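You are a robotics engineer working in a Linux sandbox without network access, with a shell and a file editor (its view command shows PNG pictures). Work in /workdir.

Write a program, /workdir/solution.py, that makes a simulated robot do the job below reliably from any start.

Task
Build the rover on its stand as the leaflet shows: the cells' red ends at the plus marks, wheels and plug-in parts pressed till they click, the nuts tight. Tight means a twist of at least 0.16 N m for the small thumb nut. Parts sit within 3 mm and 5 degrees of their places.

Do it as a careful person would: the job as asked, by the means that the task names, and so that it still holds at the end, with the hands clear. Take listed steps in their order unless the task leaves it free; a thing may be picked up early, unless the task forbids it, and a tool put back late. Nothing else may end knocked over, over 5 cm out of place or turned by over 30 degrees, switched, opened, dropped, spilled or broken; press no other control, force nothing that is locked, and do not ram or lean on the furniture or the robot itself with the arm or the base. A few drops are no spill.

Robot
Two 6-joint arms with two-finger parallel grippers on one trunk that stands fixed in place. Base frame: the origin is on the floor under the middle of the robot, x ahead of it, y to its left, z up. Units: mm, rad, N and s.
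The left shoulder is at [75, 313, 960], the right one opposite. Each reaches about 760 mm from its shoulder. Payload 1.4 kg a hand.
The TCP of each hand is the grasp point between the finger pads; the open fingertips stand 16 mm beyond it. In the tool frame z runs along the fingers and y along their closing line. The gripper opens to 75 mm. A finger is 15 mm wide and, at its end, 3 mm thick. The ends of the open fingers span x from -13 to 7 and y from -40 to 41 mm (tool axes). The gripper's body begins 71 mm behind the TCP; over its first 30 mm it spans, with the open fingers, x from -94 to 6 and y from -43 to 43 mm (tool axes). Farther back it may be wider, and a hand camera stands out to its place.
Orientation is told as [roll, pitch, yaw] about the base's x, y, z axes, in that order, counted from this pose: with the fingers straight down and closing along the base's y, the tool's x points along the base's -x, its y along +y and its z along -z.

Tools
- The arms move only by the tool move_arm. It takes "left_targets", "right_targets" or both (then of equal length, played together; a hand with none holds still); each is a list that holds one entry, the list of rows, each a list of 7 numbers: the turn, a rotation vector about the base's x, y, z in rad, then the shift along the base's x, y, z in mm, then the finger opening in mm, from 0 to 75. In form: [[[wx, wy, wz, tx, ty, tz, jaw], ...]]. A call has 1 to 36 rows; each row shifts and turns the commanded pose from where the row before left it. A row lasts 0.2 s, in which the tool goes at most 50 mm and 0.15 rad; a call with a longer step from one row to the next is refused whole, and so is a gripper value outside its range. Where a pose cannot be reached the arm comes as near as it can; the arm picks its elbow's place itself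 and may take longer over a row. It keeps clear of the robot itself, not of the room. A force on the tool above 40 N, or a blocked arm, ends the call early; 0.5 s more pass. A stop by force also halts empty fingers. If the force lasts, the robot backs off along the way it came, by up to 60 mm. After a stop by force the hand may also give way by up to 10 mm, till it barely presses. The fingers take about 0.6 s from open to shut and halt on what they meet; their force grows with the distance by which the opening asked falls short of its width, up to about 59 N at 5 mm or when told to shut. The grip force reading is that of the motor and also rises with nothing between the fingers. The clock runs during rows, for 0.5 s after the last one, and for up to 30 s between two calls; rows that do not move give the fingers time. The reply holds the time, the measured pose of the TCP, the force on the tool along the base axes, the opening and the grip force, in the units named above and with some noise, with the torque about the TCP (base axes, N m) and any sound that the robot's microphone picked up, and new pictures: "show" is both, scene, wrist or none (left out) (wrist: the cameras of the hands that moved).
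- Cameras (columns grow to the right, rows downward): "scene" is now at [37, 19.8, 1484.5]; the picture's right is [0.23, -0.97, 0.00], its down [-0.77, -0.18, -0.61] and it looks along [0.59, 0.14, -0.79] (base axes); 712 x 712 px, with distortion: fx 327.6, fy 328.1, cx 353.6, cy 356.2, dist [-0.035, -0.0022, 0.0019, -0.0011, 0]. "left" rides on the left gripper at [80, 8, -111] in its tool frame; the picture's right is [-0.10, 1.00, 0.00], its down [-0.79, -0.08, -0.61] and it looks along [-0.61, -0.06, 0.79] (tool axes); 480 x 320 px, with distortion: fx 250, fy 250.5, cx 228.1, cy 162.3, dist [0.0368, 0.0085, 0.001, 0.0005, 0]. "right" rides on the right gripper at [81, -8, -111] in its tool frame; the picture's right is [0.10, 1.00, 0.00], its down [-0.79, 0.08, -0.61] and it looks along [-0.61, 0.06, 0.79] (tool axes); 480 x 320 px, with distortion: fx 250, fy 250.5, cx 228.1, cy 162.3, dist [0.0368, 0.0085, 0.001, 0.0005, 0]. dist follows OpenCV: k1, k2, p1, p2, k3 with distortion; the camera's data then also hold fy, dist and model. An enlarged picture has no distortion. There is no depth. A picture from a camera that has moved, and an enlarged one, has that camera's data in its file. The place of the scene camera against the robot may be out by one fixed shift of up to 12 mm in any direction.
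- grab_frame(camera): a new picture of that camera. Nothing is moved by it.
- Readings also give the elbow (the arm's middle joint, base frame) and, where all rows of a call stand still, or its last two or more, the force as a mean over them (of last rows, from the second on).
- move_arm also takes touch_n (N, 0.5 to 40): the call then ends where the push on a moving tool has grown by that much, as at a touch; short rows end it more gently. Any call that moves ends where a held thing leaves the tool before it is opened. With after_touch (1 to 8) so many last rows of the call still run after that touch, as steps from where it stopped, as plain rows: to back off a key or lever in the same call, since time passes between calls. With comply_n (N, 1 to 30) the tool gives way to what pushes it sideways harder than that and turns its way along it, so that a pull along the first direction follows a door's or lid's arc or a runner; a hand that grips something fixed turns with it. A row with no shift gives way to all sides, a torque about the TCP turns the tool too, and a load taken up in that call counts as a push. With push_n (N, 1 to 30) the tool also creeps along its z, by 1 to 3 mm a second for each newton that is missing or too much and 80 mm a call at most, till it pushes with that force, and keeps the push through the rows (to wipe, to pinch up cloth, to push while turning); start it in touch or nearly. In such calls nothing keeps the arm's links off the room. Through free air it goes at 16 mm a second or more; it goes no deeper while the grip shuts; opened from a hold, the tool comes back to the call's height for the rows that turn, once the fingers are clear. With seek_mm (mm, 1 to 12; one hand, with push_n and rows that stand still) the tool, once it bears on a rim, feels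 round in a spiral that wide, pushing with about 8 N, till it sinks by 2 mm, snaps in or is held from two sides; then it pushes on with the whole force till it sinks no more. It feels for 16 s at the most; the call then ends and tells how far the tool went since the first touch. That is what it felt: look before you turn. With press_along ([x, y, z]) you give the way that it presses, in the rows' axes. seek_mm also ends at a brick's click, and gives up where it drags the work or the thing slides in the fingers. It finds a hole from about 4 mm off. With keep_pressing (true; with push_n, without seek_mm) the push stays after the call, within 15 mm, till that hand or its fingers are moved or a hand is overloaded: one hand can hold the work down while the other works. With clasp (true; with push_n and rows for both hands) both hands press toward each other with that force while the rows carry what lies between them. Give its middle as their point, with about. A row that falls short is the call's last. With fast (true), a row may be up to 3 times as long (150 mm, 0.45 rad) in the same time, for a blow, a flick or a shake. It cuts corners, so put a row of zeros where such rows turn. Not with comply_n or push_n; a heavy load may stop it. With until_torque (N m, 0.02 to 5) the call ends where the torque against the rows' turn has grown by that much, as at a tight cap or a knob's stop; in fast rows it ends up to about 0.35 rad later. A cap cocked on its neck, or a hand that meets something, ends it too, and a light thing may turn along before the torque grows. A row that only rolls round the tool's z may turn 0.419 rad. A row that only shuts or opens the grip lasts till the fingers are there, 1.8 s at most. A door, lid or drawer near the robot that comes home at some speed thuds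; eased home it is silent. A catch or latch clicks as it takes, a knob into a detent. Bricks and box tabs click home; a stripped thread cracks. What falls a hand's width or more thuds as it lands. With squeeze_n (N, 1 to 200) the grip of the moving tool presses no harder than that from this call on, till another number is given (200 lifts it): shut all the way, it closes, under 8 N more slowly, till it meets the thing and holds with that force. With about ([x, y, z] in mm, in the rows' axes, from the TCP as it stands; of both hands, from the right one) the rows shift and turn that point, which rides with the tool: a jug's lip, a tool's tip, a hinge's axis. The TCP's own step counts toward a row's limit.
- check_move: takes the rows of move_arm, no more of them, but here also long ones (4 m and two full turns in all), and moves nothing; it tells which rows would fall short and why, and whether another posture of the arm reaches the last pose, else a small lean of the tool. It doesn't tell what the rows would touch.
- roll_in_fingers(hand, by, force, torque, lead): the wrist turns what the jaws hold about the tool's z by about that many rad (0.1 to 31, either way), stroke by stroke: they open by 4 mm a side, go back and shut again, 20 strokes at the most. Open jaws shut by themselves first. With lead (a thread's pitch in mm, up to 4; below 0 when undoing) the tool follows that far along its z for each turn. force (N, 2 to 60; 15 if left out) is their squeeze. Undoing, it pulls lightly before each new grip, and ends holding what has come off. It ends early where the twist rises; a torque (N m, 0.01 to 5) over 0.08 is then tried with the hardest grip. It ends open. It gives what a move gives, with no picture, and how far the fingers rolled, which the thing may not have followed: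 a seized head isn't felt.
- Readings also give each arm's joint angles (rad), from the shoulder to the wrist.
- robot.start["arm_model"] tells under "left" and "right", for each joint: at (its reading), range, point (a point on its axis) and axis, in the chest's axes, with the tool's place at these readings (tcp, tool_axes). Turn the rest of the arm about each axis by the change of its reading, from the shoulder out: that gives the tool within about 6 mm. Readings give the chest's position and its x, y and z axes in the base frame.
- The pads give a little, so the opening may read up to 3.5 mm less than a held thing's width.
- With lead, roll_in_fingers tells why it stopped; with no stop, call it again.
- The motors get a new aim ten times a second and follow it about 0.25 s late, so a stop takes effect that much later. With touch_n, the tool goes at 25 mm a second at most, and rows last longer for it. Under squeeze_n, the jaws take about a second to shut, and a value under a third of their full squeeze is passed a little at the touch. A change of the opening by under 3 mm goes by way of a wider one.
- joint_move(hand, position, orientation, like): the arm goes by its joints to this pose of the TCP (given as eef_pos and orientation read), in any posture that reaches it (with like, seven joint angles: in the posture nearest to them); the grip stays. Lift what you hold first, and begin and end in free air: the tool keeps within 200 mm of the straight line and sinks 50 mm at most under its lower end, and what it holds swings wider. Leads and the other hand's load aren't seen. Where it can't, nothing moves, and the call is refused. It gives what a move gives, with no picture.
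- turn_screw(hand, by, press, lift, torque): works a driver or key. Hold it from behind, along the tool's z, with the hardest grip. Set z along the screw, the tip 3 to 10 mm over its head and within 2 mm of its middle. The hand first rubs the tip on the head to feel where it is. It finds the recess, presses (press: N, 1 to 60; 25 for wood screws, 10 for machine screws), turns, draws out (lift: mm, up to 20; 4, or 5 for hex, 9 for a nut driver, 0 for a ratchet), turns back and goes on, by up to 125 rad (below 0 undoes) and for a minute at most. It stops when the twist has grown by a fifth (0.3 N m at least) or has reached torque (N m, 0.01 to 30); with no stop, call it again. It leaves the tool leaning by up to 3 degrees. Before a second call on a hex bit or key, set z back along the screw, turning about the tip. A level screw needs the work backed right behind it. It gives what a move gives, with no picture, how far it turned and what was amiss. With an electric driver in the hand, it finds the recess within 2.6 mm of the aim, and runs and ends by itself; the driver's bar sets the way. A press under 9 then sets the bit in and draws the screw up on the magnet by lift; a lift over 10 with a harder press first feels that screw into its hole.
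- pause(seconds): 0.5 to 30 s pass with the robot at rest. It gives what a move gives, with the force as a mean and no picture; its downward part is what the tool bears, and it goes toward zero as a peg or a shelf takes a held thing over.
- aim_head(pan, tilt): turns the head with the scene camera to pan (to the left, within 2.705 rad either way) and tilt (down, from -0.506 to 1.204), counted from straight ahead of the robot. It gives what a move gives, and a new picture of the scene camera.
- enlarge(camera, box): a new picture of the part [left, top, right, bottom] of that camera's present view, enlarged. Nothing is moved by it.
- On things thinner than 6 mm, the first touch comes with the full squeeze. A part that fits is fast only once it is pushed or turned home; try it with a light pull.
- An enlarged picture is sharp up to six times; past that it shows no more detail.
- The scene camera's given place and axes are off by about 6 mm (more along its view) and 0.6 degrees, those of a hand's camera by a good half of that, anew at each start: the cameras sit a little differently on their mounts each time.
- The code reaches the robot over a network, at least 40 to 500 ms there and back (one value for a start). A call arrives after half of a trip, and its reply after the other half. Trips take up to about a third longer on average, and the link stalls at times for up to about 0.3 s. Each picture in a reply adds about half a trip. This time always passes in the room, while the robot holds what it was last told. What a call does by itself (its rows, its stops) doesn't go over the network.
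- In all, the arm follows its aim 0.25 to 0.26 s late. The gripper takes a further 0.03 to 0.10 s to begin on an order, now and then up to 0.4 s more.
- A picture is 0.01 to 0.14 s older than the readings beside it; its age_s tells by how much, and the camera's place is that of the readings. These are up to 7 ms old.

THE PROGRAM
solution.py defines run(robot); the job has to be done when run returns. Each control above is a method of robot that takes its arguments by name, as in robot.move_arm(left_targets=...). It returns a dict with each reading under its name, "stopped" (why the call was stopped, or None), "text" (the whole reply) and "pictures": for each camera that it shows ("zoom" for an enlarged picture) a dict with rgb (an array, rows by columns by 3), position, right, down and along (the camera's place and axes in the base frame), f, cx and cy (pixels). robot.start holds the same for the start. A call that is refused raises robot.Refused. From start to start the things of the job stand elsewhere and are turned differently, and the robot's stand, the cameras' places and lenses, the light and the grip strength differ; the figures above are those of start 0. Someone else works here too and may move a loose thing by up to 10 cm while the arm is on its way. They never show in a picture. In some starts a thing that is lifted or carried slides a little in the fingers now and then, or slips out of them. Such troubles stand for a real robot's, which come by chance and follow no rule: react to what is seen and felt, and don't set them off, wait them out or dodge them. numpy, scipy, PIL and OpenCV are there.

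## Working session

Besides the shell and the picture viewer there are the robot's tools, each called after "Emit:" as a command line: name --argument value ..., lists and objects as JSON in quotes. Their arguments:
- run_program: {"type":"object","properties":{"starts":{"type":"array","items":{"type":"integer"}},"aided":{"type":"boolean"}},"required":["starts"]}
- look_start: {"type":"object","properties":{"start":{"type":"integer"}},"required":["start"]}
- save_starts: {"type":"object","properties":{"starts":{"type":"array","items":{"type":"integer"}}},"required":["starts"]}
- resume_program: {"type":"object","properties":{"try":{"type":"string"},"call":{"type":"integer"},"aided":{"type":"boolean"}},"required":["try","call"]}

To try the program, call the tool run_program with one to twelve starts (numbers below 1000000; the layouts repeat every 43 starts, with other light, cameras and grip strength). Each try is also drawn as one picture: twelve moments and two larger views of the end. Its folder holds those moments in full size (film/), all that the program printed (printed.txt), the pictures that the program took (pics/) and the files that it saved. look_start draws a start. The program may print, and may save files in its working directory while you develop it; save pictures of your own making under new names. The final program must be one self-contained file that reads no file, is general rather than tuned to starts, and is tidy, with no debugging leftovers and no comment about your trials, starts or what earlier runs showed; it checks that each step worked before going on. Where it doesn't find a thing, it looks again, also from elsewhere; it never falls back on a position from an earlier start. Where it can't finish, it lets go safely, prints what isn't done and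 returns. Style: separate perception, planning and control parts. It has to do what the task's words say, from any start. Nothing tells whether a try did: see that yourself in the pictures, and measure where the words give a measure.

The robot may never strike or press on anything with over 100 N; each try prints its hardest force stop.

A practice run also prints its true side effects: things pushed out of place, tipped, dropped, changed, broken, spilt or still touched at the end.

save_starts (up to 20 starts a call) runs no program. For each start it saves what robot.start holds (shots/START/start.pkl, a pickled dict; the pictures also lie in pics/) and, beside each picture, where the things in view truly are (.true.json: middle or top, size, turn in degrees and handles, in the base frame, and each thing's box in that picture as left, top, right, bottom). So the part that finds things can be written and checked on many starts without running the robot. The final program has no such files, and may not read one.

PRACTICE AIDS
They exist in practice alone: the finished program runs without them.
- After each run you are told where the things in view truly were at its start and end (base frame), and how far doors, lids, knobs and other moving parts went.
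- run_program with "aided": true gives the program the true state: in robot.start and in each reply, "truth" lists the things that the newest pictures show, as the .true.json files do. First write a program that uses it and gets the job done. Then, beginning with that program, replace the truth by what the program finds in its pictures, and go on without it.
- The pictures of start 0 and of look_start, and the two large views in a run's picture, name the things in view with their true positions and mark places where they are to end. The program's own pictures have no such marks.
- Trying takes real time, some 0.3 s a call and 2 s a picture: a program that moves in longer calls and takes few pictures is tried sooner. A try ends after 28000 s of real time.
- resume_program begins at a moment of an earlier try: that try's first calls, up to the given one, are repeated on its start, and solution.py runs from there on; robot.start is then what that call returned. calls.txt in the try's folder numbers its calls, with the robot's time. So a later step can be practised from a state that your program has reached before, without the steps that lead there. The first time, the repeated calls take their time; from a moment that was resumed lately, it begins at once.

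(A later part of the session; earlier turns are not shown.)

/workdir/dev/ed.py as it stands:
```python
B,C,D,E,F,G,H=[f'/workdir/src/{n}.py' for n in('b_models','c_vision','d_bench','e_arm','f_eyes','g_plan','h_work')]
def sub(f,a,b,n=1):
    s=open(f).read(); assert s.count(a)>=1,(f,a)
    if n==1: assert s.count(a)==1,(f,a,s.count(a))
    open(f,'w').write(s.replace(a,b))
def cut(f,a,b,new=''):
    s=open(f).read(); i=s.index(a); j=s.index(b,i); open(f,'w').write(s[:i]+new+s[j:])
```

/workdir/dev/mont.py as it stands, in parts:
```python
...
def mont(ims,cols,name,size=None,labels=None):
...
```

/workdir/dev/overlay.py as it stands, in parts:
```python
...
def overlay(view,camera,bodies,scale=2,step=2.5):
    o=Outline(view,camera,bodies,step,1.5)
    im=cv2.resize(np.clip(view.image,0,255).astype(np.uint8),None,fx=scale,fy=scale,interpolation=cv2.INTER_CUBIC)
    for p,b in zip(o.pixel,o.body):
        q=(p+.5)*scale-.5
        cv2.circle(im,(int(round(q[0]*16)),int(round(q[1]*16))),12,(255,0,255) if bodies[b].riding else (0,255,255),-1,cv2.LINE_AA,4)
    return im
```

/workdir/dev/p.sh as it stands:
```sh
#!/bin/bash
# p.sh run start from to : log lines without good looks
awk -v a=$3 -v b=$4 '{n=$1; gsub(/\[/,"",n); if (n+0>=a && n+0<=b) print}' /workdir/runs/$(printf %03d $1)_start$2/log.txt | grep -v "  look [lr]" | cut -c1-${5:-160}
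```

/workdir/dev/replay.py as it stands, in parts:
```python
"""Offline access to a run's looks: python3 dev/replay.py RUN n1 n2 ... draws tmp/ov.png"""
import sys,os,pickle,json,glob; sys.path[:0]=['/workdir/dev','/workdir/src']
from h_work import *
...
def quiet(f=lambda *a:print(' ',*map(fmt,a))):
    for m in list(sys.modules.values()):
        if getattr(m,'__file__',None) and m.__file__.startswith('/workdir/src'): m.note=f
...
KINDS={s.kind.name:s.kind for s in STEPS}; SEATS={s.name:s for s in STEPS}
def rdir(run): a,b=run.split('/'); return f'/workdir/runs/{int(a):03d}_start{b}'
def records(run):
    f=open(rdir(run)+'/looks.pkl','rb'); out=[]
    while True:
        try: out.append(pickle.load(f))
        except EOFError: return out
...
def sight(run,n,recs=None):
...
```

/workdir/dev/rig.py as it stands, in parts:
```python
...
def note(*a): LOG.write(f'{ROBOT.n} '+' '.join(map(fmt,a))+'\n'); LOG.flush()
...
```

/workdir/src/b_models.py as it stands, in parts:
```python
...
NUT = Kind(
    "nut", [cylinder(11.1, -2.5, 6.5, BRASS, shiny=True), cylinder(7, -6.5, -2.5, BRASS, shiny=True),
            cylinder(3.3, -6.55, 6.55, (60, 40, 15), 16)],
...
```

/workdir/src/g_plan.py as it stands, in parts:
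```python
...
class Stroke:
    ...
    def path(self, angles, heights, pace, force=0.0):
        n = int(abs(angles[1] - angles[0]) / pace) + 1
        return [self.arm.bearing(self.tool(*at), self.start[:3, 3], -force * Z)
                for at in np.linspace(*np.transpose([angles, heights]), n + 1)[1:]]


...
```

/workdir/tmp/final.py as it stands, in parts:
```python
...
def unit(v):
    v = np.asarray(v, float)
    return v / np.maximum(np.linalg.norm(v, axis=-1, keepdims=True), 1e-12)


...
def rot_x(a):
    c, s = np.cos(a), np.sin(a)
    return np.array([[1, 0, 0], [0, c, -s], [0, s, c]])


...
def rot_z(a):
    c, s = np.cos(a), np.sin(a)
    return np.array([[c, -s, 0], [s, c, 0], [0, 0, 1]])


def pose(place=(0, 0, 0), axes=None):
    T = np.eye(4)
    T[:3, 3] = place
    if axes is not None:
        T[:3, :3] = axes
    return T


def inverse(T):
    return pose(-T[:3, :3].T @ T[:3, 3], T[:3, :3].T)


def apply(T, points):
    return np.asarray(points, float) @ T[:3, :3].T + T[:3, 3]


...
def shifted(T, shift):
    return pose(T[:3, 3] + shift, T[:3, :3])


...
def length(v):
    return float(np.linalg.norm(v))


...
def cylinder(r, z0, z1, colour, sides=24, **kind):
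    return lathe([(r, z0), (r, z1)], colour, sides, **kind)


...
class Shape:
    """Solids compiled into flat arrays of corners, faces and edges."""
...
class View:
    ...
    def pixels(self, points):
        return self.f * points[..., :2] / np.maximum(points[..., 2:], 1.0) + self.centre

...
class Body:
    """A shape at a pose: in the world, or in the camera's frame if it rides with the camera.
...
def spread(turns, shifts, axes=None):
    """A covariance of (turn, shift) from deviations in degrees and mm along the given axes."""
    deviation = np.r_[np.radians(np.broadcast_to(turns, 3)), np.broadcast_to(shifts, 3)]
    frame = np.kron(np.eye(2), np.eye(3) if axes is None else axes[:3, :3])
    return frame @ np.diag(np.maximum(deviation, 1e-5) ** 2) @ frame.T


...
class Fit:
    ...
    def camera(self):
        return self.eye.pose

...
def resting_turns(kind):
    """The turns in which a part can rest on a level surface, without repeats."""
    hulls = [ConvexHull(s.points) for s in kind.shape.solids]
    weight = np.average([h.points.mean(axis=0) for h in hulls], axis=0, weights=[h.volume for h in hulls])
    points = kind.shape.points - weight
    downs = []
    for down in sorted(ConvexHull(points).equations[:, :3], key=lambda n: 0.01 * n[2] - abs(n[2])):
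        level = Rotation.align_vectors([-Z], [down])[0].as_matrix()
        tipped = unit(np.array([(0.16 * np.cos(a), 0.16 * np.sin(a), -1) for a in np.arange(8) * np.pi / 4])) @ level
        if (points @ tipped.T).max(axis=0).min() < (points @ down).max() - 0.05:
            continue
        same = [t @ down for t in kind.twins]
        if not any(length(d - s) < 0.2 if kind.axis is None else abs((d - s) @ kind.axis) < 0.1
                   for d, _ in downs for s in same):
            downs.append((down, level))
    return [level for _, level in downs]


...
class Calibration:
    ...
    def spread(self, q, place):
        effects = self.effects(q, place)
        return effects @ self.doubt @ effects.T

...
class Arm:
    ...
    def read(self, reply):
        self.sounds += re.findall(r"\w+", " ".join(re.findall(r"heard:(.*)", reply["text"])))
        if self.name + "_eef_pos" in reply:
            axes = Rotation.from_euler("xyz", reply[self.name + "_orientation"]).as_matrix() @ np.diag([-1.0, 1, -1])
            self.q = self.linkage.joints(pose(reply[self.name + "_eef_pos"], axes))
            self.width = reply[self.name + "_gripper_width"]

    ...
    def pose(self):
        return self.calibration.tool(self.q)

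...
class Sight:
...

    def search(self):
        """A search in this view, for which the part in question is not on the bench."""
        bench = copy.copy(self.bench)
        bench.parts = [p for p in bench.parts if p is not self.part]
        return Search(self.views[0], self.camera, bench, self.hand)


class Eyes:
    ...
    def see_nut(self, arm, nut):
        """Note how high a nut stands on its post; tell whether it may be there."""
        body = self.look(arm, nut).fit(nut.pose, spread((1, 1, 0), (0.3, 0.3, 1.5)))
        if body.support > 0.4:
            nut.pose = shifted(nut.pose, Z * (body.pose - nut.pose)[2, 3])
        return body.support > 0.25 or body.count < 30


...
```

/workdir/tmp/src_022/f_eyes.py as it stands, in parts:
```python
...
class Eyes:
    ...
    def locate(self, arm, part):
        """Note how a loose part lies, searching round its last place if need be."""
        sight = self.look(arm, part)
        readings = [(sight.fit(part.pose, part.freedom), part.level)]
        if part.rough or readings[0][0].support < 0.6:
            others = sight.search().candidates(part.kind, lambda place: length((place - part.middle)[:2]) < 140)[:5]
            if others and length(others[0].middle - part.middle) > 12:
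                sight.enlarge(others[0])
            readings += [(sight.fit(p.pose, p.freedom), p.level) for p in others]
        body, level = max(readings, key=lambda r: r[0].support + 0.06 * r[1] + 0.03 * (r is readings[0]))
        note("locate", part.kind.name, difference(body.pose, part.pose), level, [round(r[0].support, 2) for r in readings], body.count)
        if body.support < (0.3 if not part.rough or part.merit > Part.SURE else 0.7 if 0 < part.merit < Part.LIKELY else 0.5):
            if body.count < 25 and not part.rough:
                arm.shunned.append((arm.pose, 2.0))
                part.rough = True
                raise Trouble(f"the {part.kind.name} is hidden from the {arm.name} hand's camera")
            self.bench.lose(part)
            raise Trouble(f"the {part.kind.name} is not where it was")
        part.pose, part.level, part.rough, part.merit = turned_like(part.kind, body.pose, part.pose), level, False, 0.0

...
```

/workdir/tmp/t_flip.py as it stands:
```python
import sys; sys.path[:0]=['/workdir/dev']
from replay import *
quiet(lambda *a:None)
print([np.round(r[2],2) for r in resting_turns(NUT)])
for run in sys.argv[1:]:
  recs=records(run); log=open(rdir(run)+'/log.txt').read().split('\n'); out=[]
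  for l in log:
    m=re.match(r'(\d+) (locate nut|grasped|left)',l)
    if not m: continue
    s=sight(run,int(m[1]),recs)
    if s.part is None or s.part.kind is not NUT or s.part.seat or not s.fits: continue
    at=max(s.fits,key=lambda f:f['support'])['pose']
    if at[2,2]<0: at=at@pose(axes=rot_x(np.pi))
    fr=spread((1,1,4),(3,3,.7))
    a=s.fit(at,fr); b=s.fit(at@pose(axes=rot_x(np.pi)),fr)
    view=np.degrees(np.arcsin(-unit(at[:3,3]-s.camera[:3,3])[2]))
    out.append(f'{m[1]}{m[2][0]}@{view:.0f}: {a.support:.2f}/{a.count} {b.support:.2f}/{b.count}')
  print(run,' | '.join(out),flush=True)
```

```bash
cd /workdir; sed -i 's/cylinder(7, -6.5, -2.5, BRASS, shiny=True)/cylinder(7, -6.5, -2.5, (140, 100, 28), shiny=True)/' src/b_models.py; python3 tmp/t_flip.py 22/19 22/7 22/8 22/16 | sed 's/| 1009l.*//'
```

```text
[array([0., 0., 1.]), array([-0.,  0., -1.]), array([0.27, 0.65, 0.71]), array([-0.79,  0.61,  0.  ])]
22/19 444l@32: 0.79/174 0.44/214 | 447l@25: 0.78/169 0.45/209 | 452g@20: 0.90/132 0.32/177 | 469l@31: 0.84/166 0.45/202 | 472l@24: 0.76/170 0.37/207 | 477g@20: 0.98/119 0.35/189 | 594l@85: 0.89/125 0.65/189 | 597l@86: 0.88/119 0.63/201 | 601g@86: 0.87/116 0.61/203 | 694l@81: 0.88/95 0.81/145 | 697l@80: 0.85/94 0.76/150 | 702l@69: 0.70/72 0.73/138 | 705l@60: 0.54/95 0.59/151 | 717l@83: 0.87/65 0.98/104 | 722l@41: 0.43/74 0.90/89 | 725l@15: 0.70/100 0.88/137 | 732g@11: 0.84/85 0.92/117 | 813l@19: 0.64/174 0.94/201 | 819l@86: 0.88/116 0.95/169 | 822l@85: 0.79/131 0.93/194 | 827g@85: 0.76/135 0.91/197 
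22/7 451l@33: 0.88/169 0.46/211 | 454l@24: 0.94/169 0.48/209 | 458g@21: 0.96/145 0.48/195 | 560l@86: 0.94/116 0.74/185 | 563l@86: 0.88/132 0.68/210 | 568g@86: 0.84/128 0.64/206 | 663l@69: 0.95/146 0.75/217 | 666l@65: 0.97/167 0.71/250 | 670g@63: 0.93/171 0.55/255
22/8 560l@82: 0.86/136 0.65/178 | 563l@80: 0.80/156 0.57/201 | 568g@80: 0.79/159 0.48/215 | 668l@62: 0.95/149 0.73/223 | 671l@59: 0.91/168 0.69/250 | 676g@58: 0.89/156 0.57/244 | 756l@63: 0.95/153 0.60/227 | 759l@60: 0.89/167 0.58/248 | 764g@57: 0.92/169 0.39/247
22/16 406l@68: 0.93/145 0.62/218 | 409l@66: 0.96/164 0.65/247 | 415g@63: 0.95/151 0.64/242 | 495l@70: 0.97/150 0.67/222 | 498l@66: 0.88/160 0.57/245 | 502g@64: 0.91/148 0.49/239 | 578l@64: 0.93/151 0.65/227 | 581l@59: 0.85/162 0.56/242 | 585g@56: 0.86/159 0.42/225
```

```bash
cd /workdir; cat > tmp/e2.py <<'E'
import sys; sys.path[:0]=['/workdir/dev']
from ed import *
sub(D,'for a in np.arange(8) * np.pi / 4])) @ level','for a in np.arange(24) * np.pi / 12])) @ level')
sub(F,'''        note("locate", part.kind.name,''','''        if part.kind is NUT and abs(body.pose[2, 2]) > 0.9:
            body = sight.either_way_up(body)
        note("locate", part.kind.name,''')
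sub(F,'''    def search(self):
        """A search in this view''','''    def either_way_up(self, nut):
        """The better reading of a nut's body; from above, one that lies collar up also shows all the edges of an upright one."""
        over = self.fit(nut.pose @ pose(axes=rot_x(np.pi)), nut.spread)
        return max(nut, over, key=lambda b: b.support + 0.1 * (b.pose[2, 2] < 0 and b.support > 0.7))

    def search(self):
        """A search in this view''')
sub(F,'return body.support > 0.25 or body.count < 30','return body.support > 0.5 or body.count < 30')
E
python3 - <<'E'
import sys; sys.path[:0]=['/workdir/dev']
from replay import *
print({k:len(resting_turns(v)) for k,v in KINDS.items()})
E
python3 tmp/e2.py
python3 - <<'E'
import sys; sys.path[:0]=['/workdir/dev']
from replay import *
print({k:len(resting_turns(v)) for k,v in KINDS.items()})
E
grep -n "carry.*spacer\|spacer OK\|carry deck" runs/022_start15/log.txt | cut -c1-150
```

```text
{'cell': 3, 'line sensor': 8, 'caster': 4, 'motor': 4, 'wheel': 2, 'spacer': 2, 'deck': 2, 'nut': 4, 'beacon': 4, 'distance sensor': 9, 'control module': 8}
{'cell': 3, 'line sensor': 8, 'caster': 4, 'motor': 2, 'wheel': 2, 'spacer': 2, 'deck': 2, 'nut': 3, 'beacon': 4, 'distance sensor': 8, 'control module': 8}
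206:313 carry rear spacer left cost 4.5 w12 +12 +12 (14, 0, 67, 0.26) (14, 0, 67, 0.26) from [542.  86. 765.] -> [402.  78. 765.]
219:337 carry rear spacer right cost 0.4 w12 +12 +8 (14, 0, 67, 0.28) (15, 0, 67, 0.25) from [402.  78. 765.]
239:369 === rear spacer OK t 459 cpu 36 real 685
240:369 carry left spacer left cost 0.5 w12 +12 +14 (22, 0, 74, 0.29) (22, 0, 74, 0.21) from [514. 151. 765.]
260:400 === left spacer OK t 498 cpu 38 real 744
261:400 carry right spacer left cost 6.2 w12 +12 +8 (37, 0, 14, 0.26) (37, 0, 14, 0.27) from [657. 153. 755.]
310:473 === right spacer OK t 594 cpu 46 real 897
311:473 carry deck right cost 0.1 w43 +12 +14 (15, 0, 37, 0.32) (14, 0, 37, 0.32) from [ 529. -383.  763.]
```

```bash
cd /workdir; python3 - <<'E'
import sys; sys.path[:0]=['/workdir/dev']
from replay import *
for k in (MOTOR,RANGER,NUT): print(k.name,[np.round(r[2],2).tolist() for r in resting_turns(k)])
E
dev/p.sh 22 15 400 500 150; python3 dev/replay.py 22/15 zoom 419 422 428 440 452 466 469 473 484 >/dev/null
```

```text
motor [[0.0, 0.0, 1.0], [0.0, 1.0, 0.0]]
distance sensor [[0.0, 0.0, 1.0], [0.12, 0.0, -0.99], [0.0, 0.79, 0.62], [0.25, -0.8, 0.55], [0.4, -0.84, 0.36], [0.4, 0.84, 0.36], [-0.99, 0.0, -0.14], [1.0, 0.0, -0.06]]
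nut [[0.0, 0.0, 1.0], [-0.0, 0.0, -1.0], [-0.79, 0.61, 0.0]]
400 left <0.0 1.0 0.0 | 0.5 0.0 0.2> 0.97 125
400 === left spacer OK t 498 cpu 38 real 744
400 carry right spacer left cost 6.2 w12 +12 +8 (37, 0, 14, 0.26) (37, 0, 14, 0.27) from [657. 153. 755.]
405 locate spacer <-0.8 0.2 -0.0 | -2.6 0.8 1.3> True [0.96 0.99] 269
408 locate spacer <0.0 0.1 -0.0 | -0.5 2.9 -0.1> True [0.98] 238
411 down <-0.0 -0.1 -0.1 | 0.6 0.3 1.7>
414 shut 12.00 12 <-0.2 -0.4 0.2 | 1.9 0.0 -0.7> <0.0 -0.1 0.1 | 1.3 -0.1 -0.9>
416 grasped <0.3 0.5 -0.0 | 0.1 -0.4 0.1> 0.93 167
420 hold <0.0 0.0 -0.0 | 0.1 -0.0 -0.0> 0.87 169
423 hold <-0.1 -0.2 0.0 | -0.0 0.1 -0.0> 0.78 171
426 ready <0.1 -0.1 0.0 | -0.4 0.5 0.2>
427 probe 0.80 <-0.2 -0.3 0.1 | 1.7 -1.0 40.7> 39.50
428 felt <-0.4 -0.4 0.2 | 2.9 -1.1 40.2>
428 !! The spacer has not gone in.
433 hold <0.1 0.0 -0.1 | 0.0 -0.1 0.0> 0.85 169
436 hold <-0.1 -0.1 0.1 | -0.0 0.1 -0.0> 0.79 172
437 ready <-0.0 0.0 0.1 | 0.5 -0.0 0.2>
438 probe 0.80 <-0.4 -0.5 -0.1 | 1.7 -2.1 36.3> 39.50
439 felt <-0.6 -0.1 -0.2 | 1.5 -1.6 40.7>
439 !! The spacer has not gone in.
444 hold <0.1 0.0 -0.1 | 0.0 -0.0 0.0> 0.79 172
447 hold <-0.1 -0.1 0.1 | -0.0 0.0 0.0> 0.76 173
448 ready <-0.1 0.0 -0.1 | -0.3 0.0 0.4>
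449 probe 0.80 <-0.4 -0.4 -0.2 | 0.1 -1.7 40.4> 39.50
450 felt <-0.5 -0.8 -0.1 | 2.9 -0.7 39.1>
450 !! The spacer has not gone in.
455 hold <0.0 0.2 -0.0 | 0.0 -0.1 0.0> 0.83 167
458 hold <-0.1 -0.1 0.0 | -0.0 0.1 -0.0> 0.81 173
460 ready <0.2 0.1 0.1 | 0.5 -0.2 -0.3>
461 probe 0.80 <-0.5 -0.3 -0.1 | 0.4 -2.3 36.0> 39.50
462 felt <-0.3 0.5 -0.5 | -2.6 -1.7 32.9>
465 hold <0.1 -0.0 -0.1 | -0.0 -0.0 0.0> 0.82 127
465 seen <-3.2 -1.8 -0.6 | 4.7 -14.2 14.7>
466 felt <-1.3 -0.8 0.0 | 1.9 -4.1 1.7>
469 hold <-0.1 0.1 0.1 | -0.1 0.0 -0.0> 0.85 72
469 seen <-0.6 -0.7 -0.3 | 2.2 -3.8 1.1>
473 left <0.1 -0.5 -0.0 | -0.2 -0.5 -0.1> 0.61 190
473 === right spacer OK t 594 cpu 46 real 897
473 carry deck right cost 0.1 w43 +12 +14 (15, 0, 37, 0.32) (14, 0, 37, 0.32) from [ 529. -383.  763.]
479 locate deck <0.1 0.0 0.0 | -0.3 0.3 0.4> True [0.98] 624
482 locate deck <-0.2 0.1 -0.1 | 0.3 -0.1 0.0> True [0.97] 728
483 down <0.2 -0.1 0.0 | 0.1 -0.6 0.5>
484 shut 42.90 43.20 <0.1 -0.1 0.1 | 0.2 -0.0 0.4> <-0.1 0.0 0.1 | 0.1 0.5 -0.1>
486 grasped <-0.1 0.0 0.1 | 0.4 0.2 -0.2> 0.94 716
490 hold <-0.0 -0.0 -0.0 | -0.0 -0.0 -0.0> 0.89 850
493 hold <0.0 -0.0 0.0 | 0.0 -0.0 -0.0> 0.86 853
495 ready <0.0 -0.1 -0.1 | -0.3 0.6 -0.0>
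496 probe 1.87 <-0.1 0.2 -0.0 | -0.2 -0.5 4.1> 11.50
499 hold <-0.0 0.0 -0.0 | -0.0 -0.0 0.0> 0.93 845
499 seen <0.3 -0.1 0.2 | 0.2 -0.0 -0.2>
```

View /workdir/tmp/ov.png

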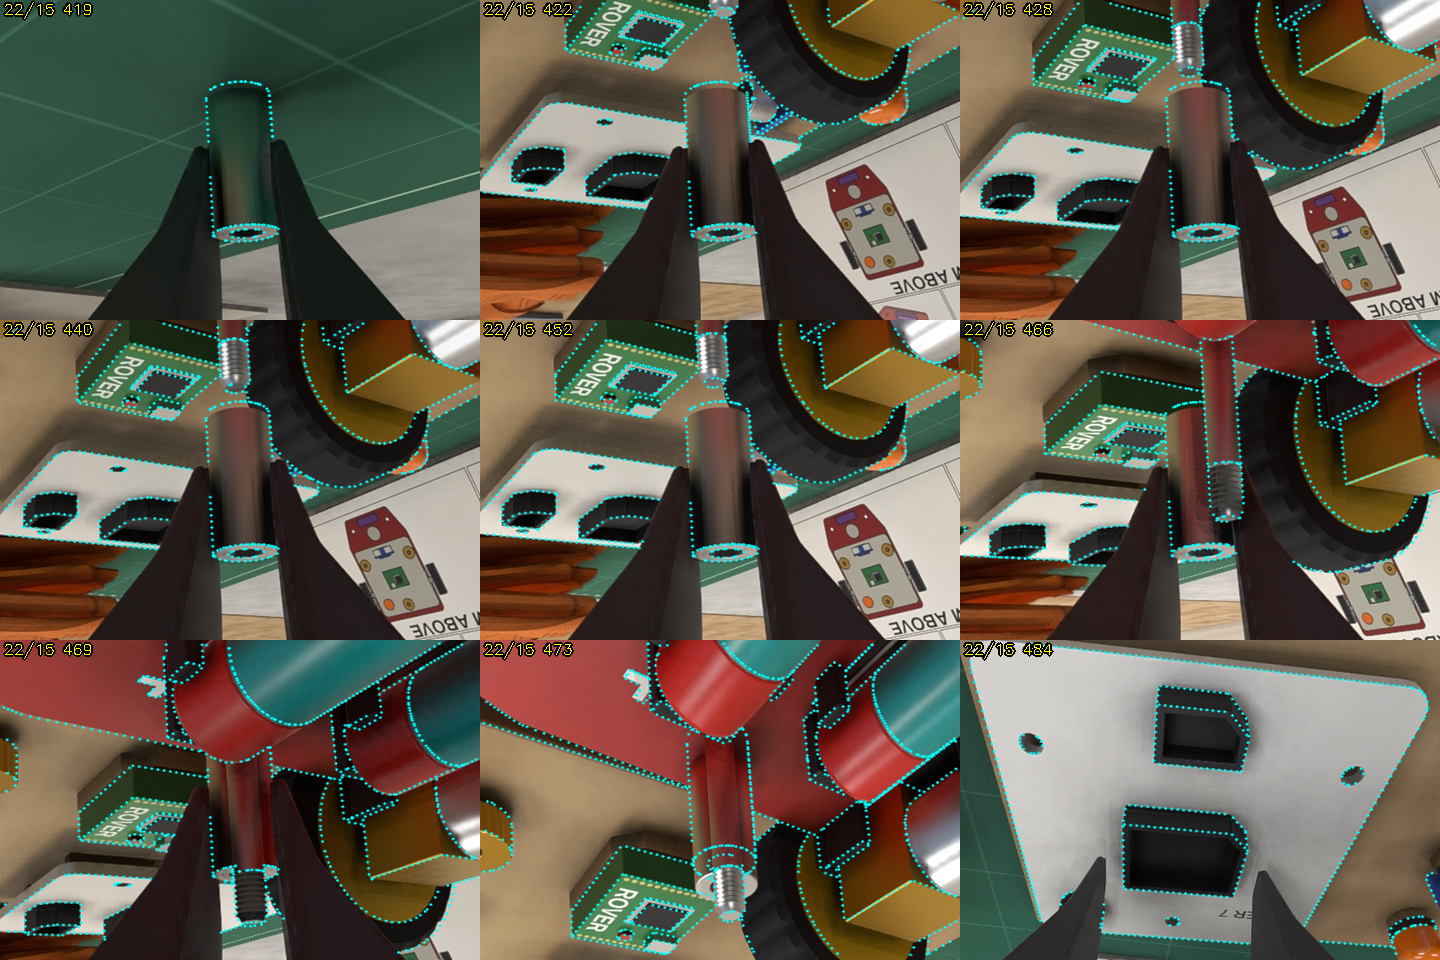

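```bash
cd /workdir; cat > tmp/t_view.py <<'E'
import re,glob,collections,numpy as np
R=collections.defaultdict(list)
for d in sorted(glob.glob('/workdir/runs/02[0-9]_start*')):
    try: log=open(d+'/log.txt').read().split('\n')
    except: continue
    cur=None
    for l in log:
        m=re.match(r'\d+ carry (.*) (left|right) cost \S+ w\d+ \S+ \S+ \((.*?)\) \((.*?)\) from \[.*?\]( ->)?',l)
        if m:
            cur=None
            if not m[5]:
                cur=dict(v=float(m[4].split(',')[2]),tries=0,miss=0); R[m[1].split()[-1]].append(cur)
        elif cur is not None:
            if ' ready ' in l: cur['tries']+=1
            if 'not gone in' in l: cur['miss']+=1
for k,v in R.items():
    out=[]
    for lo,hi in ((0,20),(20,33),(33,50),(50,91)):
        w=[c for c in v if lo<=c['v']<hi]; out.append(f"{lo}-{hi}: {sum(c['miss'] for c in w)}/{sum(c['tries'] for c in w)}")
    print(k,*out,sep='\t')
E
python3 tmp/t_view.py
cat > tmp/t_beside.py <<'E'
import sys; sys.path[:0]=['/workdir/dev']
from replay import *
quiet(lambda *a:None)
for run in sys.argv[1:]:
  recs=records(run); log=open(rdir(run)+'/log.txt').read().split('\n'); out=[]
  for l in log:
    m=re.match(r'(\d+) left ',l)
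    if not m: continue
    s=sight(run,int(m[1]),recs)
    if s.part is None or s.part.kind is not SPACER or not s.part.seat: continue
    fr=spread(1.5,(1,1,.5)); at=s.part.pose; a=s.fit(at,fr)
    rivals=[s.fit(shifted(at,rot_z(k*np.pi/3)@(9.3*X)),spread(1.5,(2,2,.5))) for k in range(6)]
    far=[b for b in rivals if length((b.pose-at)[:2,3])>6]
    view=np.degrees(np.arcsin(-unit(at[:3,3]-s.camera[:3,3])[2]))
    out.append(f'{m[1]}@{view:.0f}: {a.support:.2f} {max([b.support for b in far],default=0):.2f}')
  print(run,' | '.join(out),flush=True)
E
time python3 tmp/t_beside.py 22/15 22/2 22/7 22/8 22/16 22/17 22/18 22/19 22/44 22/47 22/54
```

```text
cell	0-20: 1/3	20-33: 15/29	33-50: 9/55	50-91: 2/10
sensor	0-20: 0/1	20-33: 0/9	33-50: 8/39	50-91: 1/18
caster	0-20: 4/13	20-33: 1/8	33-50: 7/15	50-91: 4/14
motor	0-20: 0/0	20-33: 8/18	33-50: 6/30	50-91: 1/31
wheel	0-20: 0/0	20-33: 0/1	33-50: 14/32	50-91: 9/53
spacer	0-20: 32/49	20-33: 0/2	33-50: 3/6	50-91: 17/80
deck	0-20: 0/2	20-33: 0/10	33-50: 0/13	50-91: 0/3
nut	0-20: 15/23	20-33: 0/3	33-50: 0/0	50-91: 6/79
beacon	0-20: 0/4	20-33: 0/3	33-50: 0/0	50-91: 1/19
module	0-20: 0/1	20-33: 0/0	33-50: 0/12	50-91: 0/11
22/15 369@75: 0.89 0.38 | 400@81: 0.97 0.33 | 473@35: 0.61 0.71
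22/2 331@76: 0.90 0.37 | 363@72: 0.92 0.54 | 394@44: 0.59 0.79
22/7 351@34: 0.48 0.86 | 382@81: 0.93 0.44 | 412@87: 0.98 0.46
22/8 457@76: 0.86 0.38 | 489@85: 0.93 0.52 | 523@65: 0.85 0.42
22/16 302@70: 0.93 0.28 | 335@85: 0.93 0.43 | 369@59: 0.85 0.39
22/17 508@69: 0.93 0.41 | 602@72: 0.90 0.56 | 639@80: 0.96 0.44
22/18 416@34: 0.26 0.93 | 517@34: 0.58 0.80 | 544@73: 0.83 0.39 | 608@74: 0.92 0.44
22/19 344@35: 0.79 0.53 | 375@72: 0.87 0.29 | 409@87: 0.98 0.40
22/44 355@66: 0.96 0.55 | 387@67: 0.74 0.43 | 415@65: 0.86 0.48
22/47 501@77: 0.95 0.38 | 537@71: 0.94 0.59 | 572@87: 0.98 0.40
22/54 333@65: 0.91 0.47 | 371@65: 0.80 0.47 | 401@71: 0.93 0.57
real	0m16.280s
user	0m15.188s
sys	0m0.378s
```

```bash
cd /workdir; python3 dev/replay.py zoom 22/2 394 22/7 351 22/18 416 517 22/19 344 22/44 387 >/dev/null; dev/p.sh 22 2 385 395;  dev/p.sh 22 7 340 352; dev/p.sh 22 18 405 420; dev/p.sh 22 18 505 518
```

```text
385 hold <-0.0 -0.0 0.0 | -0.1 -0.0 0.1> 0.72 238
385 ready <0.2 -0.1 0.0 | -0.3 0.4 -0.5>
386 probe 0.99 <-0.3 -0.2 -0.1 | 0.2 -1.3 40.8> 39.50
387 felt <-0.2 0.0 -0.0 | 2.2 -1.3 33.2>
390 hold <-0.1 0.2 0.0 | -0.1 -0.0 0.0> 0.87 177
390 seen <-0.3 -0.1 -0.1 | 3.4 -2.3 2.3>
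394 left <-0.5 0.2 -0.0 | 1.1 1.0 -0.2> 0.59 200
394 === right spacer OK t 474 cpu 39 real 691
394 carry deck right cost 0.1 w43 +12 +14 (14, 0, 37, 0.32) (15, 0, 37, 0.32) from [ 509. -327.  771.]
342 ready <-0.1 -0.1 -0.1 | 1.5 0.5 5.0>
343 probe 0.79 <-0.1 -0.2 -0.2 | 2.8 -0.7 35.4> 39.50
344 felt <0.0 -0.4 0.3 | 2.9 0.9 33.0>
347 hold <-0.2 0.2 0.2 | 0.0 0.1 0.0> 0.82 55
347 seen <-0.1 -0.8 -0.0 | 5.3 0.3 1.3>
351 left <0.2 -0.3 -0.0 | 0.7 0.0 0.2> 0.48 171
351 === rear spacer OK t 579 cpu 31 real 768
351 carry left spacer left cost 0.6 w12 +12 +8 (22, 0, 74, 0.13) (22, 0, 74, 0.26) from [623. 282. 769.]
405 felt <0.0 -0.0 0.2 | 2.9 2.8 30.1>
408 hold <-0.2 0.2 0.1 | -0.0 -0.0 -0.0> 0.86 71
408 seen <-0.9 -1.8 0.2 | 8.9 -1.7 1.8>
409 felt <-0.5 -1.0 0.3 | 4.2 2.1 1.6>
412 hold <-0.2 0.0 0.1 | -0.0 -0.0 0.0> 0.73 102
412 seen <-0.3 -1.2 0.3 | 3.9 1.2 1.8>
416 left <0.2 -0.1 -0.0 | 0.2 -0.3 0.2> 0.26 168
416 !! rear spacer: the spacer has not stayed where it was put
417 carry rear spacer right cost 6.2 w12 +12 +14 (37, 0, 14, 0.29) (37, 0, 14, 0.29) from [593. -27. 787.]
507 hold <0.0 0.4 -0.0 | 0.0 0.0 0.0> 0.73 187
508 ready <0.2 0.1 -0.1 | 0.1 0.0 1.3>
509 probe 0.78 <-0.3 -0.7 -0.0 | 1.4 -1.4 38.9> 39.50
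510 felt <-0.5 -0.7 -0.2 | 1.6 -1.3 32.4>
513 hold <0.2 0.2 -0.1 | -0.3 0.1 -0.1> 0.88 100
513 seen <-0.3 -0.4 -0.1 | 2.5 -2.5 1.5>
517 left <-0.2 -0.0 0.0 | 0.9 -0.0 -0.1> 0.58 226
517 === rear spacer OK t 699 cpu 57 real 960
517 carry left spacer left cost 0.1 w12 +12 +14 (7, 0, 59, 0.17) (7, 0, 59, 0.19) from [593. 259. 762.]
```

View /workdir/tmp/ov.png

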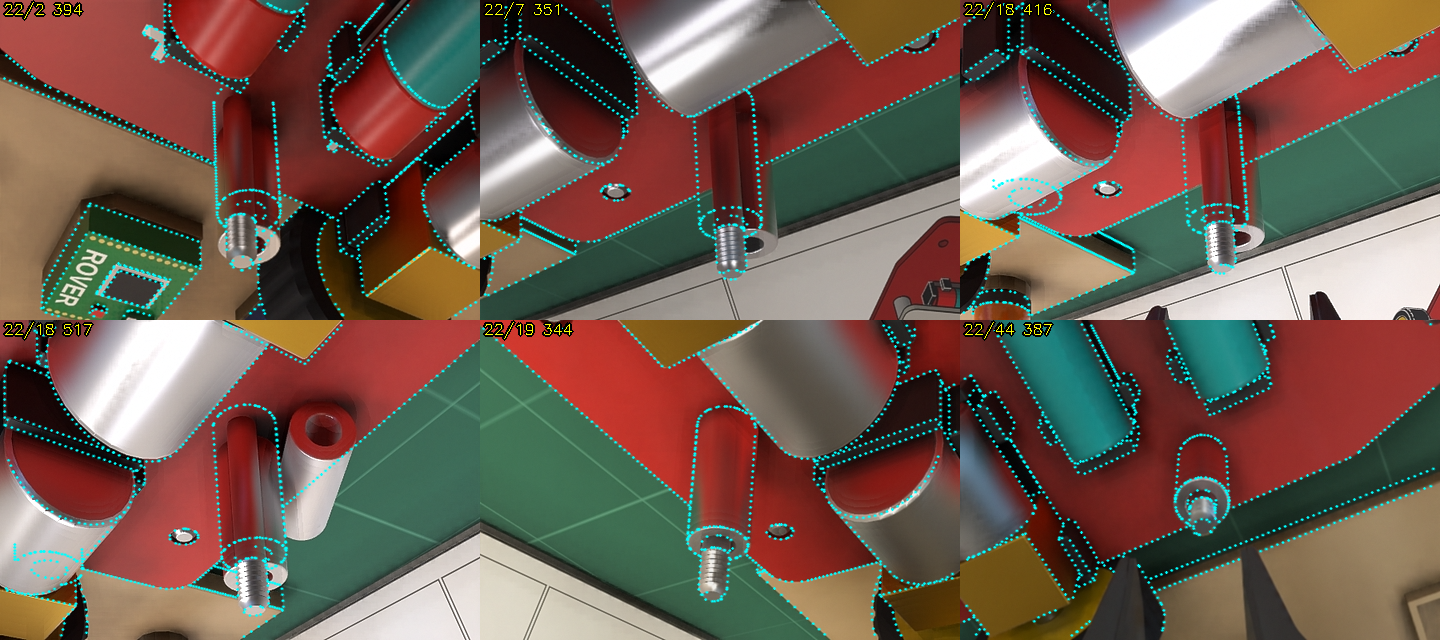

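```bash
cd /workdir; cat > tmp/m_sp.py <<'E'
import sys; sys.path[:0]=['/workdir/dev']
from replay import *
quiet(lambda *a:None)
def shape(r,h): return Shape([cylinder(r, -h+.05, h-.05, (135, 122, 100), shiny=True), cylinder(r-.02, -h, h, STEEL, shiny=True),cylinder(3.3, -h-.05, h+.05, (58, 55, 48), 16)])
for run in sys.argv[1:]:
  recs=records(run); log=open(rdir(run)+'/log.txt').read().split('\n')
  for l in log:
    m=re.match(r'(\d+) (locate spacer|grasped|hold|left) ',l)
    if not m: continue
    s=sight(run,int(m[1]),recs)
    if s.part is None or s.part.kind is not SPACER or not s.fits: continue
    at=max(s.fits,key=lambda f:f['support'])['pose']
    ray=unit(at[:3,3]-s.camera[:3,3]); view=np.degrees(np.arcsin(-ray[2]))
    if view>42: continue
    out=[]
    for r,h in ((6.2,14),(6.35,14),(6.5,14)):
        SPACER.shape=shape(r,h)
        b=s.fit(at,spread(2,8)); b=s.fit(b.pose,spread(2,8)); out.append(f'{(b.pose-at)[:3,3]@ray:5.1f} ({b.support:.2f})')
    tool=s.camera@inverse(s.rec['mount'])
    print(run,m[1],m[2][:6],f'@{view:.0f} d{length(at[:3,3]-s.camera[:3,3]):.0f}',*out,'in tool',(inverse(tool)@at)[:3,3].round(1),flush=True)
E
python3 tmp/m_sp.py 22/15 22/7 22/19 22/2 2>&1 | cut -c1-140
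```

```text
22/15 405 locate @34 d167  -0.1 (0.99)  -0.8 (0.96)   3.6 (0.99) in tool [29.8 -2.7 45.1]
22/15 408 locate @27 d156  -0.1 (0.98)   2.1 (0.98)   6.0 (0.98) in tool [13.4  2.6 26.8]
22/15 416 graspe @20 d147   8.3 (0.93)   2.8 (0.92)   5.8 (0.96) in tool [ 3.8  0.2 11.6]
22/15 420 hold @20 d147   5.1 (0.83)   5.9 (0.94)   6.5 (0.94) in tool [ 3.9  0.1 11.5]
22/15 423 hold @20 d147   5.0 (0.92)   5.6 (0.93)   6.3 (0.97) in tool [ 3.8  0.2 11.5]
22/15 433 hold @20 d147   5.5 (0.88)   5.8 (0.94)   6.4 (0.92) in tool [ 3.9  0.1 11.6]
22/15 436 hold @20 d147   5.1 (0.93)   5.7 (0.94)   6.3 (0.95) in tool [ 3.8  0.2 11.5]
22/15 444 hold @20 d147   5.4 (0.83)   6.0 (0.94)   6.5 (0.96) in tool [ 3.9  0.1 11.5]
22/15 447 hold @20 d147   5.0 (0.91)   5.6 (0.92)   6.3 (0.97) in tool [ 3.8  0.2 11.6]
22/15 455 hold @20 d147  -1.8 (0.77)   5.7 (0.89)   6.4 (0.94) in tool [ 3.9  0.1 11.6]
22/15 458 hold @20 d147   5.0 (0.90)   5.6 (0.93)   6.3 (0.95) in tool [ 3.9  0.2 11.5]
22/15 465 hold @16 d147   4.9 (0.94)   5.5 (0.96)   6.1 (0.96) in tool [ 3.8  0.2 11.6]
22/15 469 hold @19 d147   7.3 (0.94)   1.5 (0.78)  13.2 (0.97) in tool [ 3.8  0.2 11.5]
22/15 473 left @35 d166  -1.1 (0.79)   2.5 (0.88)   9.2 (0.74) in tool [36.7 -0.  46.1]
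22/7 321 locate @32 d156  -0.8 (0.98)   0.7 (0.99)   2.4 (0.97) in tool [25.3 -1.2 36.3]
22/7 324 locate @27 d152  -0.1 (0.96)   0.9 (0.98)   2.3 (0.97) in tool [15.4  3.1 27.5]
22/7 331 graspe @20 d146   2.3 (0.92)   2.9 (0.95)   3.8 (0.95) in tool [ 3.7  0.4 14.4]
22/7 335 hold @20 d146   5.5 (0.89)   6.0 (0.95)   6.8 (0.98) in tool [ 3.7  0.4 14.4]
22/7 338 hold @21 d146   2.6 (0.88)   3.9 (0.86)   7.0 (0.95) in tool [ 3.7  0.4 14.4]
22/7 347 hold @19 d146   1.9 (0.79)   0.3 (0.70)   4.4 (0.90) in tool [ 3.7  0.5 14.4]
22/7 351 left @34 d167   3.6 (0.55)   0.5 (0.83)   1.7 (0.77) in tool [30.9 -2.6 49.2]
22/19 301 locate @32 d161   8.5 (0.48)  12.2 (0.47)   3.7 (0.44) in tool [23.4  2.9 41.1]
22/19 316 locate @33 d158  -0.8 (0.84)  -1.9 (0.92)   1.5 (0.90) in tool [29.1  0.5 37.3]
22/19 319 locate @24 d154  -2.6 (0.94)  -1.6 (0.95)   2.0 (0.97) in tool [10.9 -1.6 25.9]
22/19 325 graspe @19 d147  -3.0 (0.93)  -2.7 (0.89)  -2.2 (0.86) in tool [ 5.1  0.8 14.6]
22/19 329 hold @20 d147   1.5 (0.91)   1.3 (0.93)   2.4 (0.94) in tool [ 5.   0.8 14.4]
22/19 332 hold @19 d149   0.0 (0.94)   0.2 (0.96)   0.8 (0.95) in tool [ 2.8  0.8 15.4]
22/19 340 hold @19 d149   4.7 (0.97)   6.7 (0.98)   7.7 (0.96) in tool [ 2.8  0.6 15.4]
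22/19 344 left @35 d171  -5.6 (0.94)  -2.9 (0.94)   0.6 (0.95) in tool [34.4  0.6 53. ]
22/2 368 locate @41 d163  -1.6 (0.99)   0.7 (0.99)   3.2 (0.99) in tool [21.7  0.2 44.8]
22/2 371 locate @36 d151  -0.3 (0.99)   2.5 (0.98)   4.9 (0.98) in tool [15.1  0.3 29.8]
22/2 378 graspe @29 d140   3.0 (0.97)   4.0 (0.95)   5.0 (0.95) in tool [ 3.9  0.8 11.1]
22/2 382 hold @29 d140   5.7 (0.87)   6.6 (0.91)   7.5 (0.95) in tool [ 3.8  0.7 11.2]
22/2 385 hold @29 d140   3.1 (0.83)   6.5 (0.92)   7.4 (0.95) in tool [ 3.7  0.7 11.3]
22/2 390 hold @28 d140   0.2 (0.86)   2.9 (0.85)   4.3 (0.82) in tool [ 3.6  0.7 11.4]
```

```bash
cd /workdir; cat > tmp/m_gr.py <<'E'
import sys; sys.path[:0]=['/workdir/dev']
from replay import *
quiet(lambda *a:None)
rows=[]
for run in sys.argv[2:]:
  recs=records(run); log=open(rdir(run)+'/log.txt').read().split('\n')
  for i,l in enumerate(log):
    m=re.match(r'(\d+) grasped ',l)
    if not m: continue
    s=sight(run,int(m[1]),recs)
    if s.part is None or not s.fits or not s.part.level: continue
    start,old=s.fits[0]['start'],s.fits[0]['pose']; kind=s.part.kind
    ray=unit(apply(old,kind.middle)-s.camera[:3,3]); view=np.degrees(np.arcsin(-ray[2]))
    if view>float(sys.argv[1]): continue
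    dist=lambda T,s: length(apply(T,kind.middle)-s.camera[:3,3])
    d0=dist(old,s); new=s.fit(start,spread((1.5,1.5,2),1.5)); free=[]; miss=0; k=0
    for l2 in log[i+1:]:
        if ' carry ' in l2 or '===' in l2: break
        miss+='not gone in' in l2
        m2=re.match(r'(\d+) hold ',l2)
        if m2 and k<2:
            k+=1; t=sight(run,int(m2[1]),recs); at=max(t.fits,key=lambda f:f['support'])['pose']; r=unit(apply(at,kind.middle)-t.camera[:3,3])
            b=max((t.fit(shifted(at,d*r),spread(1,4),(4,)) for d in (-4,0,4)),key=lambda b:b.support); free.append((dist(b.pose,t)-d0,b.support))
    print(run,m[1],kind.name[:6],f'@{view:.0f} start {dist(start,s)-d0:.1f} dz {(new.pose-start)[2,3]:.1f} new {dist(new.pose,s)-d0:.1f} ({s.fits[0]["support"]:.2f}>{new.support:.2f}) free',*[f'{a:.1f}({b:.2f})' for a,b in free],'miss',miss,flush=True)
E
(python3 tmp/m_gr.py 36 22/15 22/7 22/19 22/2 22/18 22/8 > tmp/a.txt 2>&1 &  python3 tmp/m_gr.py 36 22/16 22/17 22/44 22/47 22/54 > tmp/b.txt 2>&1; wait); cat tmp/a.txt tmp/b.txt | sort -k3,3 -s | cut -c1-120
```

```text
22/7 760 beacon @27 start -0.1 dz -0.1 new 0.1 (0.58>0.60) free 0.8(0.54) -5.4(0.54) miss 0
22/18 1031 beacon @21 start -0.2 dz 0.1 new -0.2 (0.03>0.03) free -4.4(0.66) -6.3(0.66) miss 0
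22/15 145 caster @21 start 0.3 dz 0.2 new -0.3 (0.29>0.23) free -4.9(0.48) 0.2(0.41) miss 1
22/7 153 caster @30 start -0.5 dz -0.3 new 0.3 (0.87>0.84) free 0.8(0.97) 1.9(0.98) miss 0
22/2 140 caster @24 start 0.2 dz 0.2 new -0.1 (0.82>0.81) free 2.5(0.94) -0.7(0.80) miss 0
22/18 183 caster @32 start -0.4 dz -0.1 new 0.0 (0.92>0.92) free 9.2(0.89) miss 0
22/47 158 caster @18 start -1.5 dz -0.2 new 0.3 (0.75>0.77) free -0.4(0.94) -0.7(0.95) miss 1
22/7 42 cell @33 start -0.5 dz -0.1 new 0.1 (0.73>0.70) free -1.3(0.77) -1.2(0.82) miss 1
22/19 43 cell @34 start -0.3 dz -0.7 new 0.7 (0.76>0.79) free -0.0(0.72) 0.0(0.76) miss 0
22/2 41 cell @34 start -0.6 dz -0.1 new 0.1 (0.72>0.70) free -1.2(0.77) -1.3(0.85) miss 1
22/18 44 cell @34 start -0.8 dz -0.4 new 0.3 (0.66>0.63) free -0.2(0.76) -0.3(0.73) miss 1
22/8 45 cell @32 start -0.0 dz 0.0 new -0.0 (0.64>0.64) free -0.7(0.68) -0.2(0.67) miss 0
22/8 77 cell @34 start -0.9 dz 0.4 new -0.5 (0.74>0.73) free 0.1(0.67) -0.6(0.68) miss 0
22/47 42 cell @34 start -0.6 dz -0.2 new 0.2 (0.75>0.73) free -0.5(0.72) -0.7(0.76) miss 1
22/7 853 contro @27 start 0.4 dz 0.5 new -0.4 (0.82>0.81) free miss 0
22/7 427 deck @27 start -0.5 dz -0.3 new 0.0 (0.98>0.99) free 0.1(0.86) 0.1(0.89) miss 0
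22/19 424 deck @27 start -0.5 dz -0.1 new 0.0 (0.99>0.98) free 0.1(0.82) 0.1(0.87) miss 0
22/18 622 deck @28 start -0.5 dz -0.4 new 0.0 (0.98>0.97) free 0.1(0.87) 0.1(0.85) miss 0
22/54 418 deck @27 start 0.3 dz -0.0 new -0.0 (0.95>0.95) free -0.0(0.83) -0.1(0.86) miss 0
22/17 233 line s @12 start -2.0 dz 1.2 new -0.3 (0.82>0.83) free 0.4(0.85) miss 0
22/15 205 motor @32 start 0.3 dz 0.3 new -0.2 (0.72>0.72) free 3.0(0.82) 2.4(0.81) miss 0
22/2 170 motor @30 start 0.4 dz 1.0 new -1.3 (0.78>0.79) free 2.1(0.89) 0.6(0.92) miss 0
22/8 190 motor @32 start -0.8 dz 0.9 new -1.5 (0.53>0.49) free 0.3(0.71) 0.0(0.75) miss 4
22/47 204 motor @33 start -0.3 dz 0.6 new -0.0 (0.32>0.45) free 1.0(0.67) 1.0(0.68) miss 3
22/7 458 nut @21 start -0.4 dz -0.9 new 2.0 (0.93>0.95) free 2.6(0.97) 2.4(0.99) miss 0
22/19 452 nut @20 start -0.4 dz -0.2 new 0.6 (0.77>0.71) free miss 0
22/19 477 nut @20 start -0.1 dz -1.2 new 3.4 (0.81>0.87) free 3.9(0.98) 3.7(0.97) miss 1
22/19 732 nut @11 start 0.1 dz 0.0 new 0.2 (0.61>0.80) free -4.6(0.68) -8.1(0.61) miss 4
22/18 656 nut @21 start -0.2 dz -0.9 new 2.5 (0.83>0.86) free 4.5(0.97) 4.5(0.97) miss 3
22/15 416 spacer @20 start -0.3 dz 0.0 new 0.1 (0.93>0.94) free 5.2(0.84) 5.0(0.95) miss 3
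22/7 331 spacer @20 start -0.1 dz -1.0 new 2.1 (0.84>0.92) free 5.6(0.89) 2.2(0.90) miss 0
22/19 325 spacer @19 start -0.8 dz 2.0 new -2.8 (0.66>0.91) free 1.8(0.89) 1.9(0.94) miss 0
22/2 378 spacer @29 start 1.3 dz -0.6 new 1.1 (0.88>0.90) free 5.8(0.90) 3.8(0.83) miss 0
22/18 392 spacer @22 start -0.2 dz -0.6 new 0.7 (0.92>0.88) free 7.5(0.90) 1.5(0.87) miss 0
22/18 454 spacer @21 start 0.5 dz -0.5 new 1.0 (0.89>0.94) free 3.5(0.85) 5.1(0.88) miss 3
22/18 565 spacer @20 start -0.1 dz 0.1 new -0.1 (0.68>0.71) free 0.7(0.75) miss 0
22/18 590 spacer @20 start -0.2 dz -0.0 new 0.0 (0.93>0.94) free -2.1(0.97) -2.1(0.96) miss 0
22/54 384 spacer @26 start -0.5 dz 0.4 new -0.8 (0.87>0.87) free -4.4(0.99) -4.4(0.98) miss 0
22/8 350 wheel @34 start -1.3 dz -0.6 new 0.5 (0.84>0.86) free 0.5(0.79) 0.5(0.77) miss 0
```

```bash
cd /workdir; cat > tmp/v_sp.py <<'E'
import sys; sys.path[:0]=['/workdir/dev']
from replay import *
quiet(lambda *a:None)
ims=[];L=[]
for run,n in (('22/15',408),('22/15',416),('22/15',436),('22/2',382),('22/54',388)):
    t=sight(run,n); at=max(t.fits,key=lambda f:f['support'])['pose']; r=unit(at[:3,3]-t.camera[:3,3])
    b=max((t.fit(shifted(at,d*r),spread(1,4),(4,)) for d in (-4,0,4)),key=lambda b:b.support)
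    v=t.views[-1]; c=v.pixels(apply(inverse(t.camera),at[:3,3])).astype(int)
    for T,name in ((at,'held'),(b.pose,f'free {(b.pose-at)[:3,3]@r:.1f}')):
        im=overlay(v,t.camera,[Body(SPACER.shape,T)]+[Body(h.shape,h.pose,riding=True,weight=0) for h in t.hand],2,9)
        im=np.pad(im,((300,300),(300,300),(0,0))); ims.append(im[2*c[1]+300-230:2*c[1]+300+230,2*c[0]+300-140:2*c[0]+300+140]); L.append(f'{run} {n} {name}')
ims=ims[0::2]+ims[1::2]; L=L[0::2]+L[1::2]
mont(ims,5,'/workdir/tmp/ov.png',(280,460),L)
E
cat dev/overlay.py; python3 tmp/v_sp.py
```

```text
import numpy as np, cv2
from c_vision import *
def overlay(view,camera,bodies,scale=2,step=2.5):
    o=Outline(view,camera,bodies,step,1.5)
    im=cv2.resize(np.clip(view.image,0,255).astype(np.uint8),None,fx=scale,fy=scale,interpolation=cv2.INTER_CUBIC)
    for p,b in zip(o.pixel,o.body):
        q=(p+.5)*scale-.5
        cv2.circle(im,(int(round(q[0]*16)),int(round(q[1]*16))),12,(255,0,255) if bodies[b].riding else (0,255,255),-1,cv2.LINE_AA,4)
    return im
```

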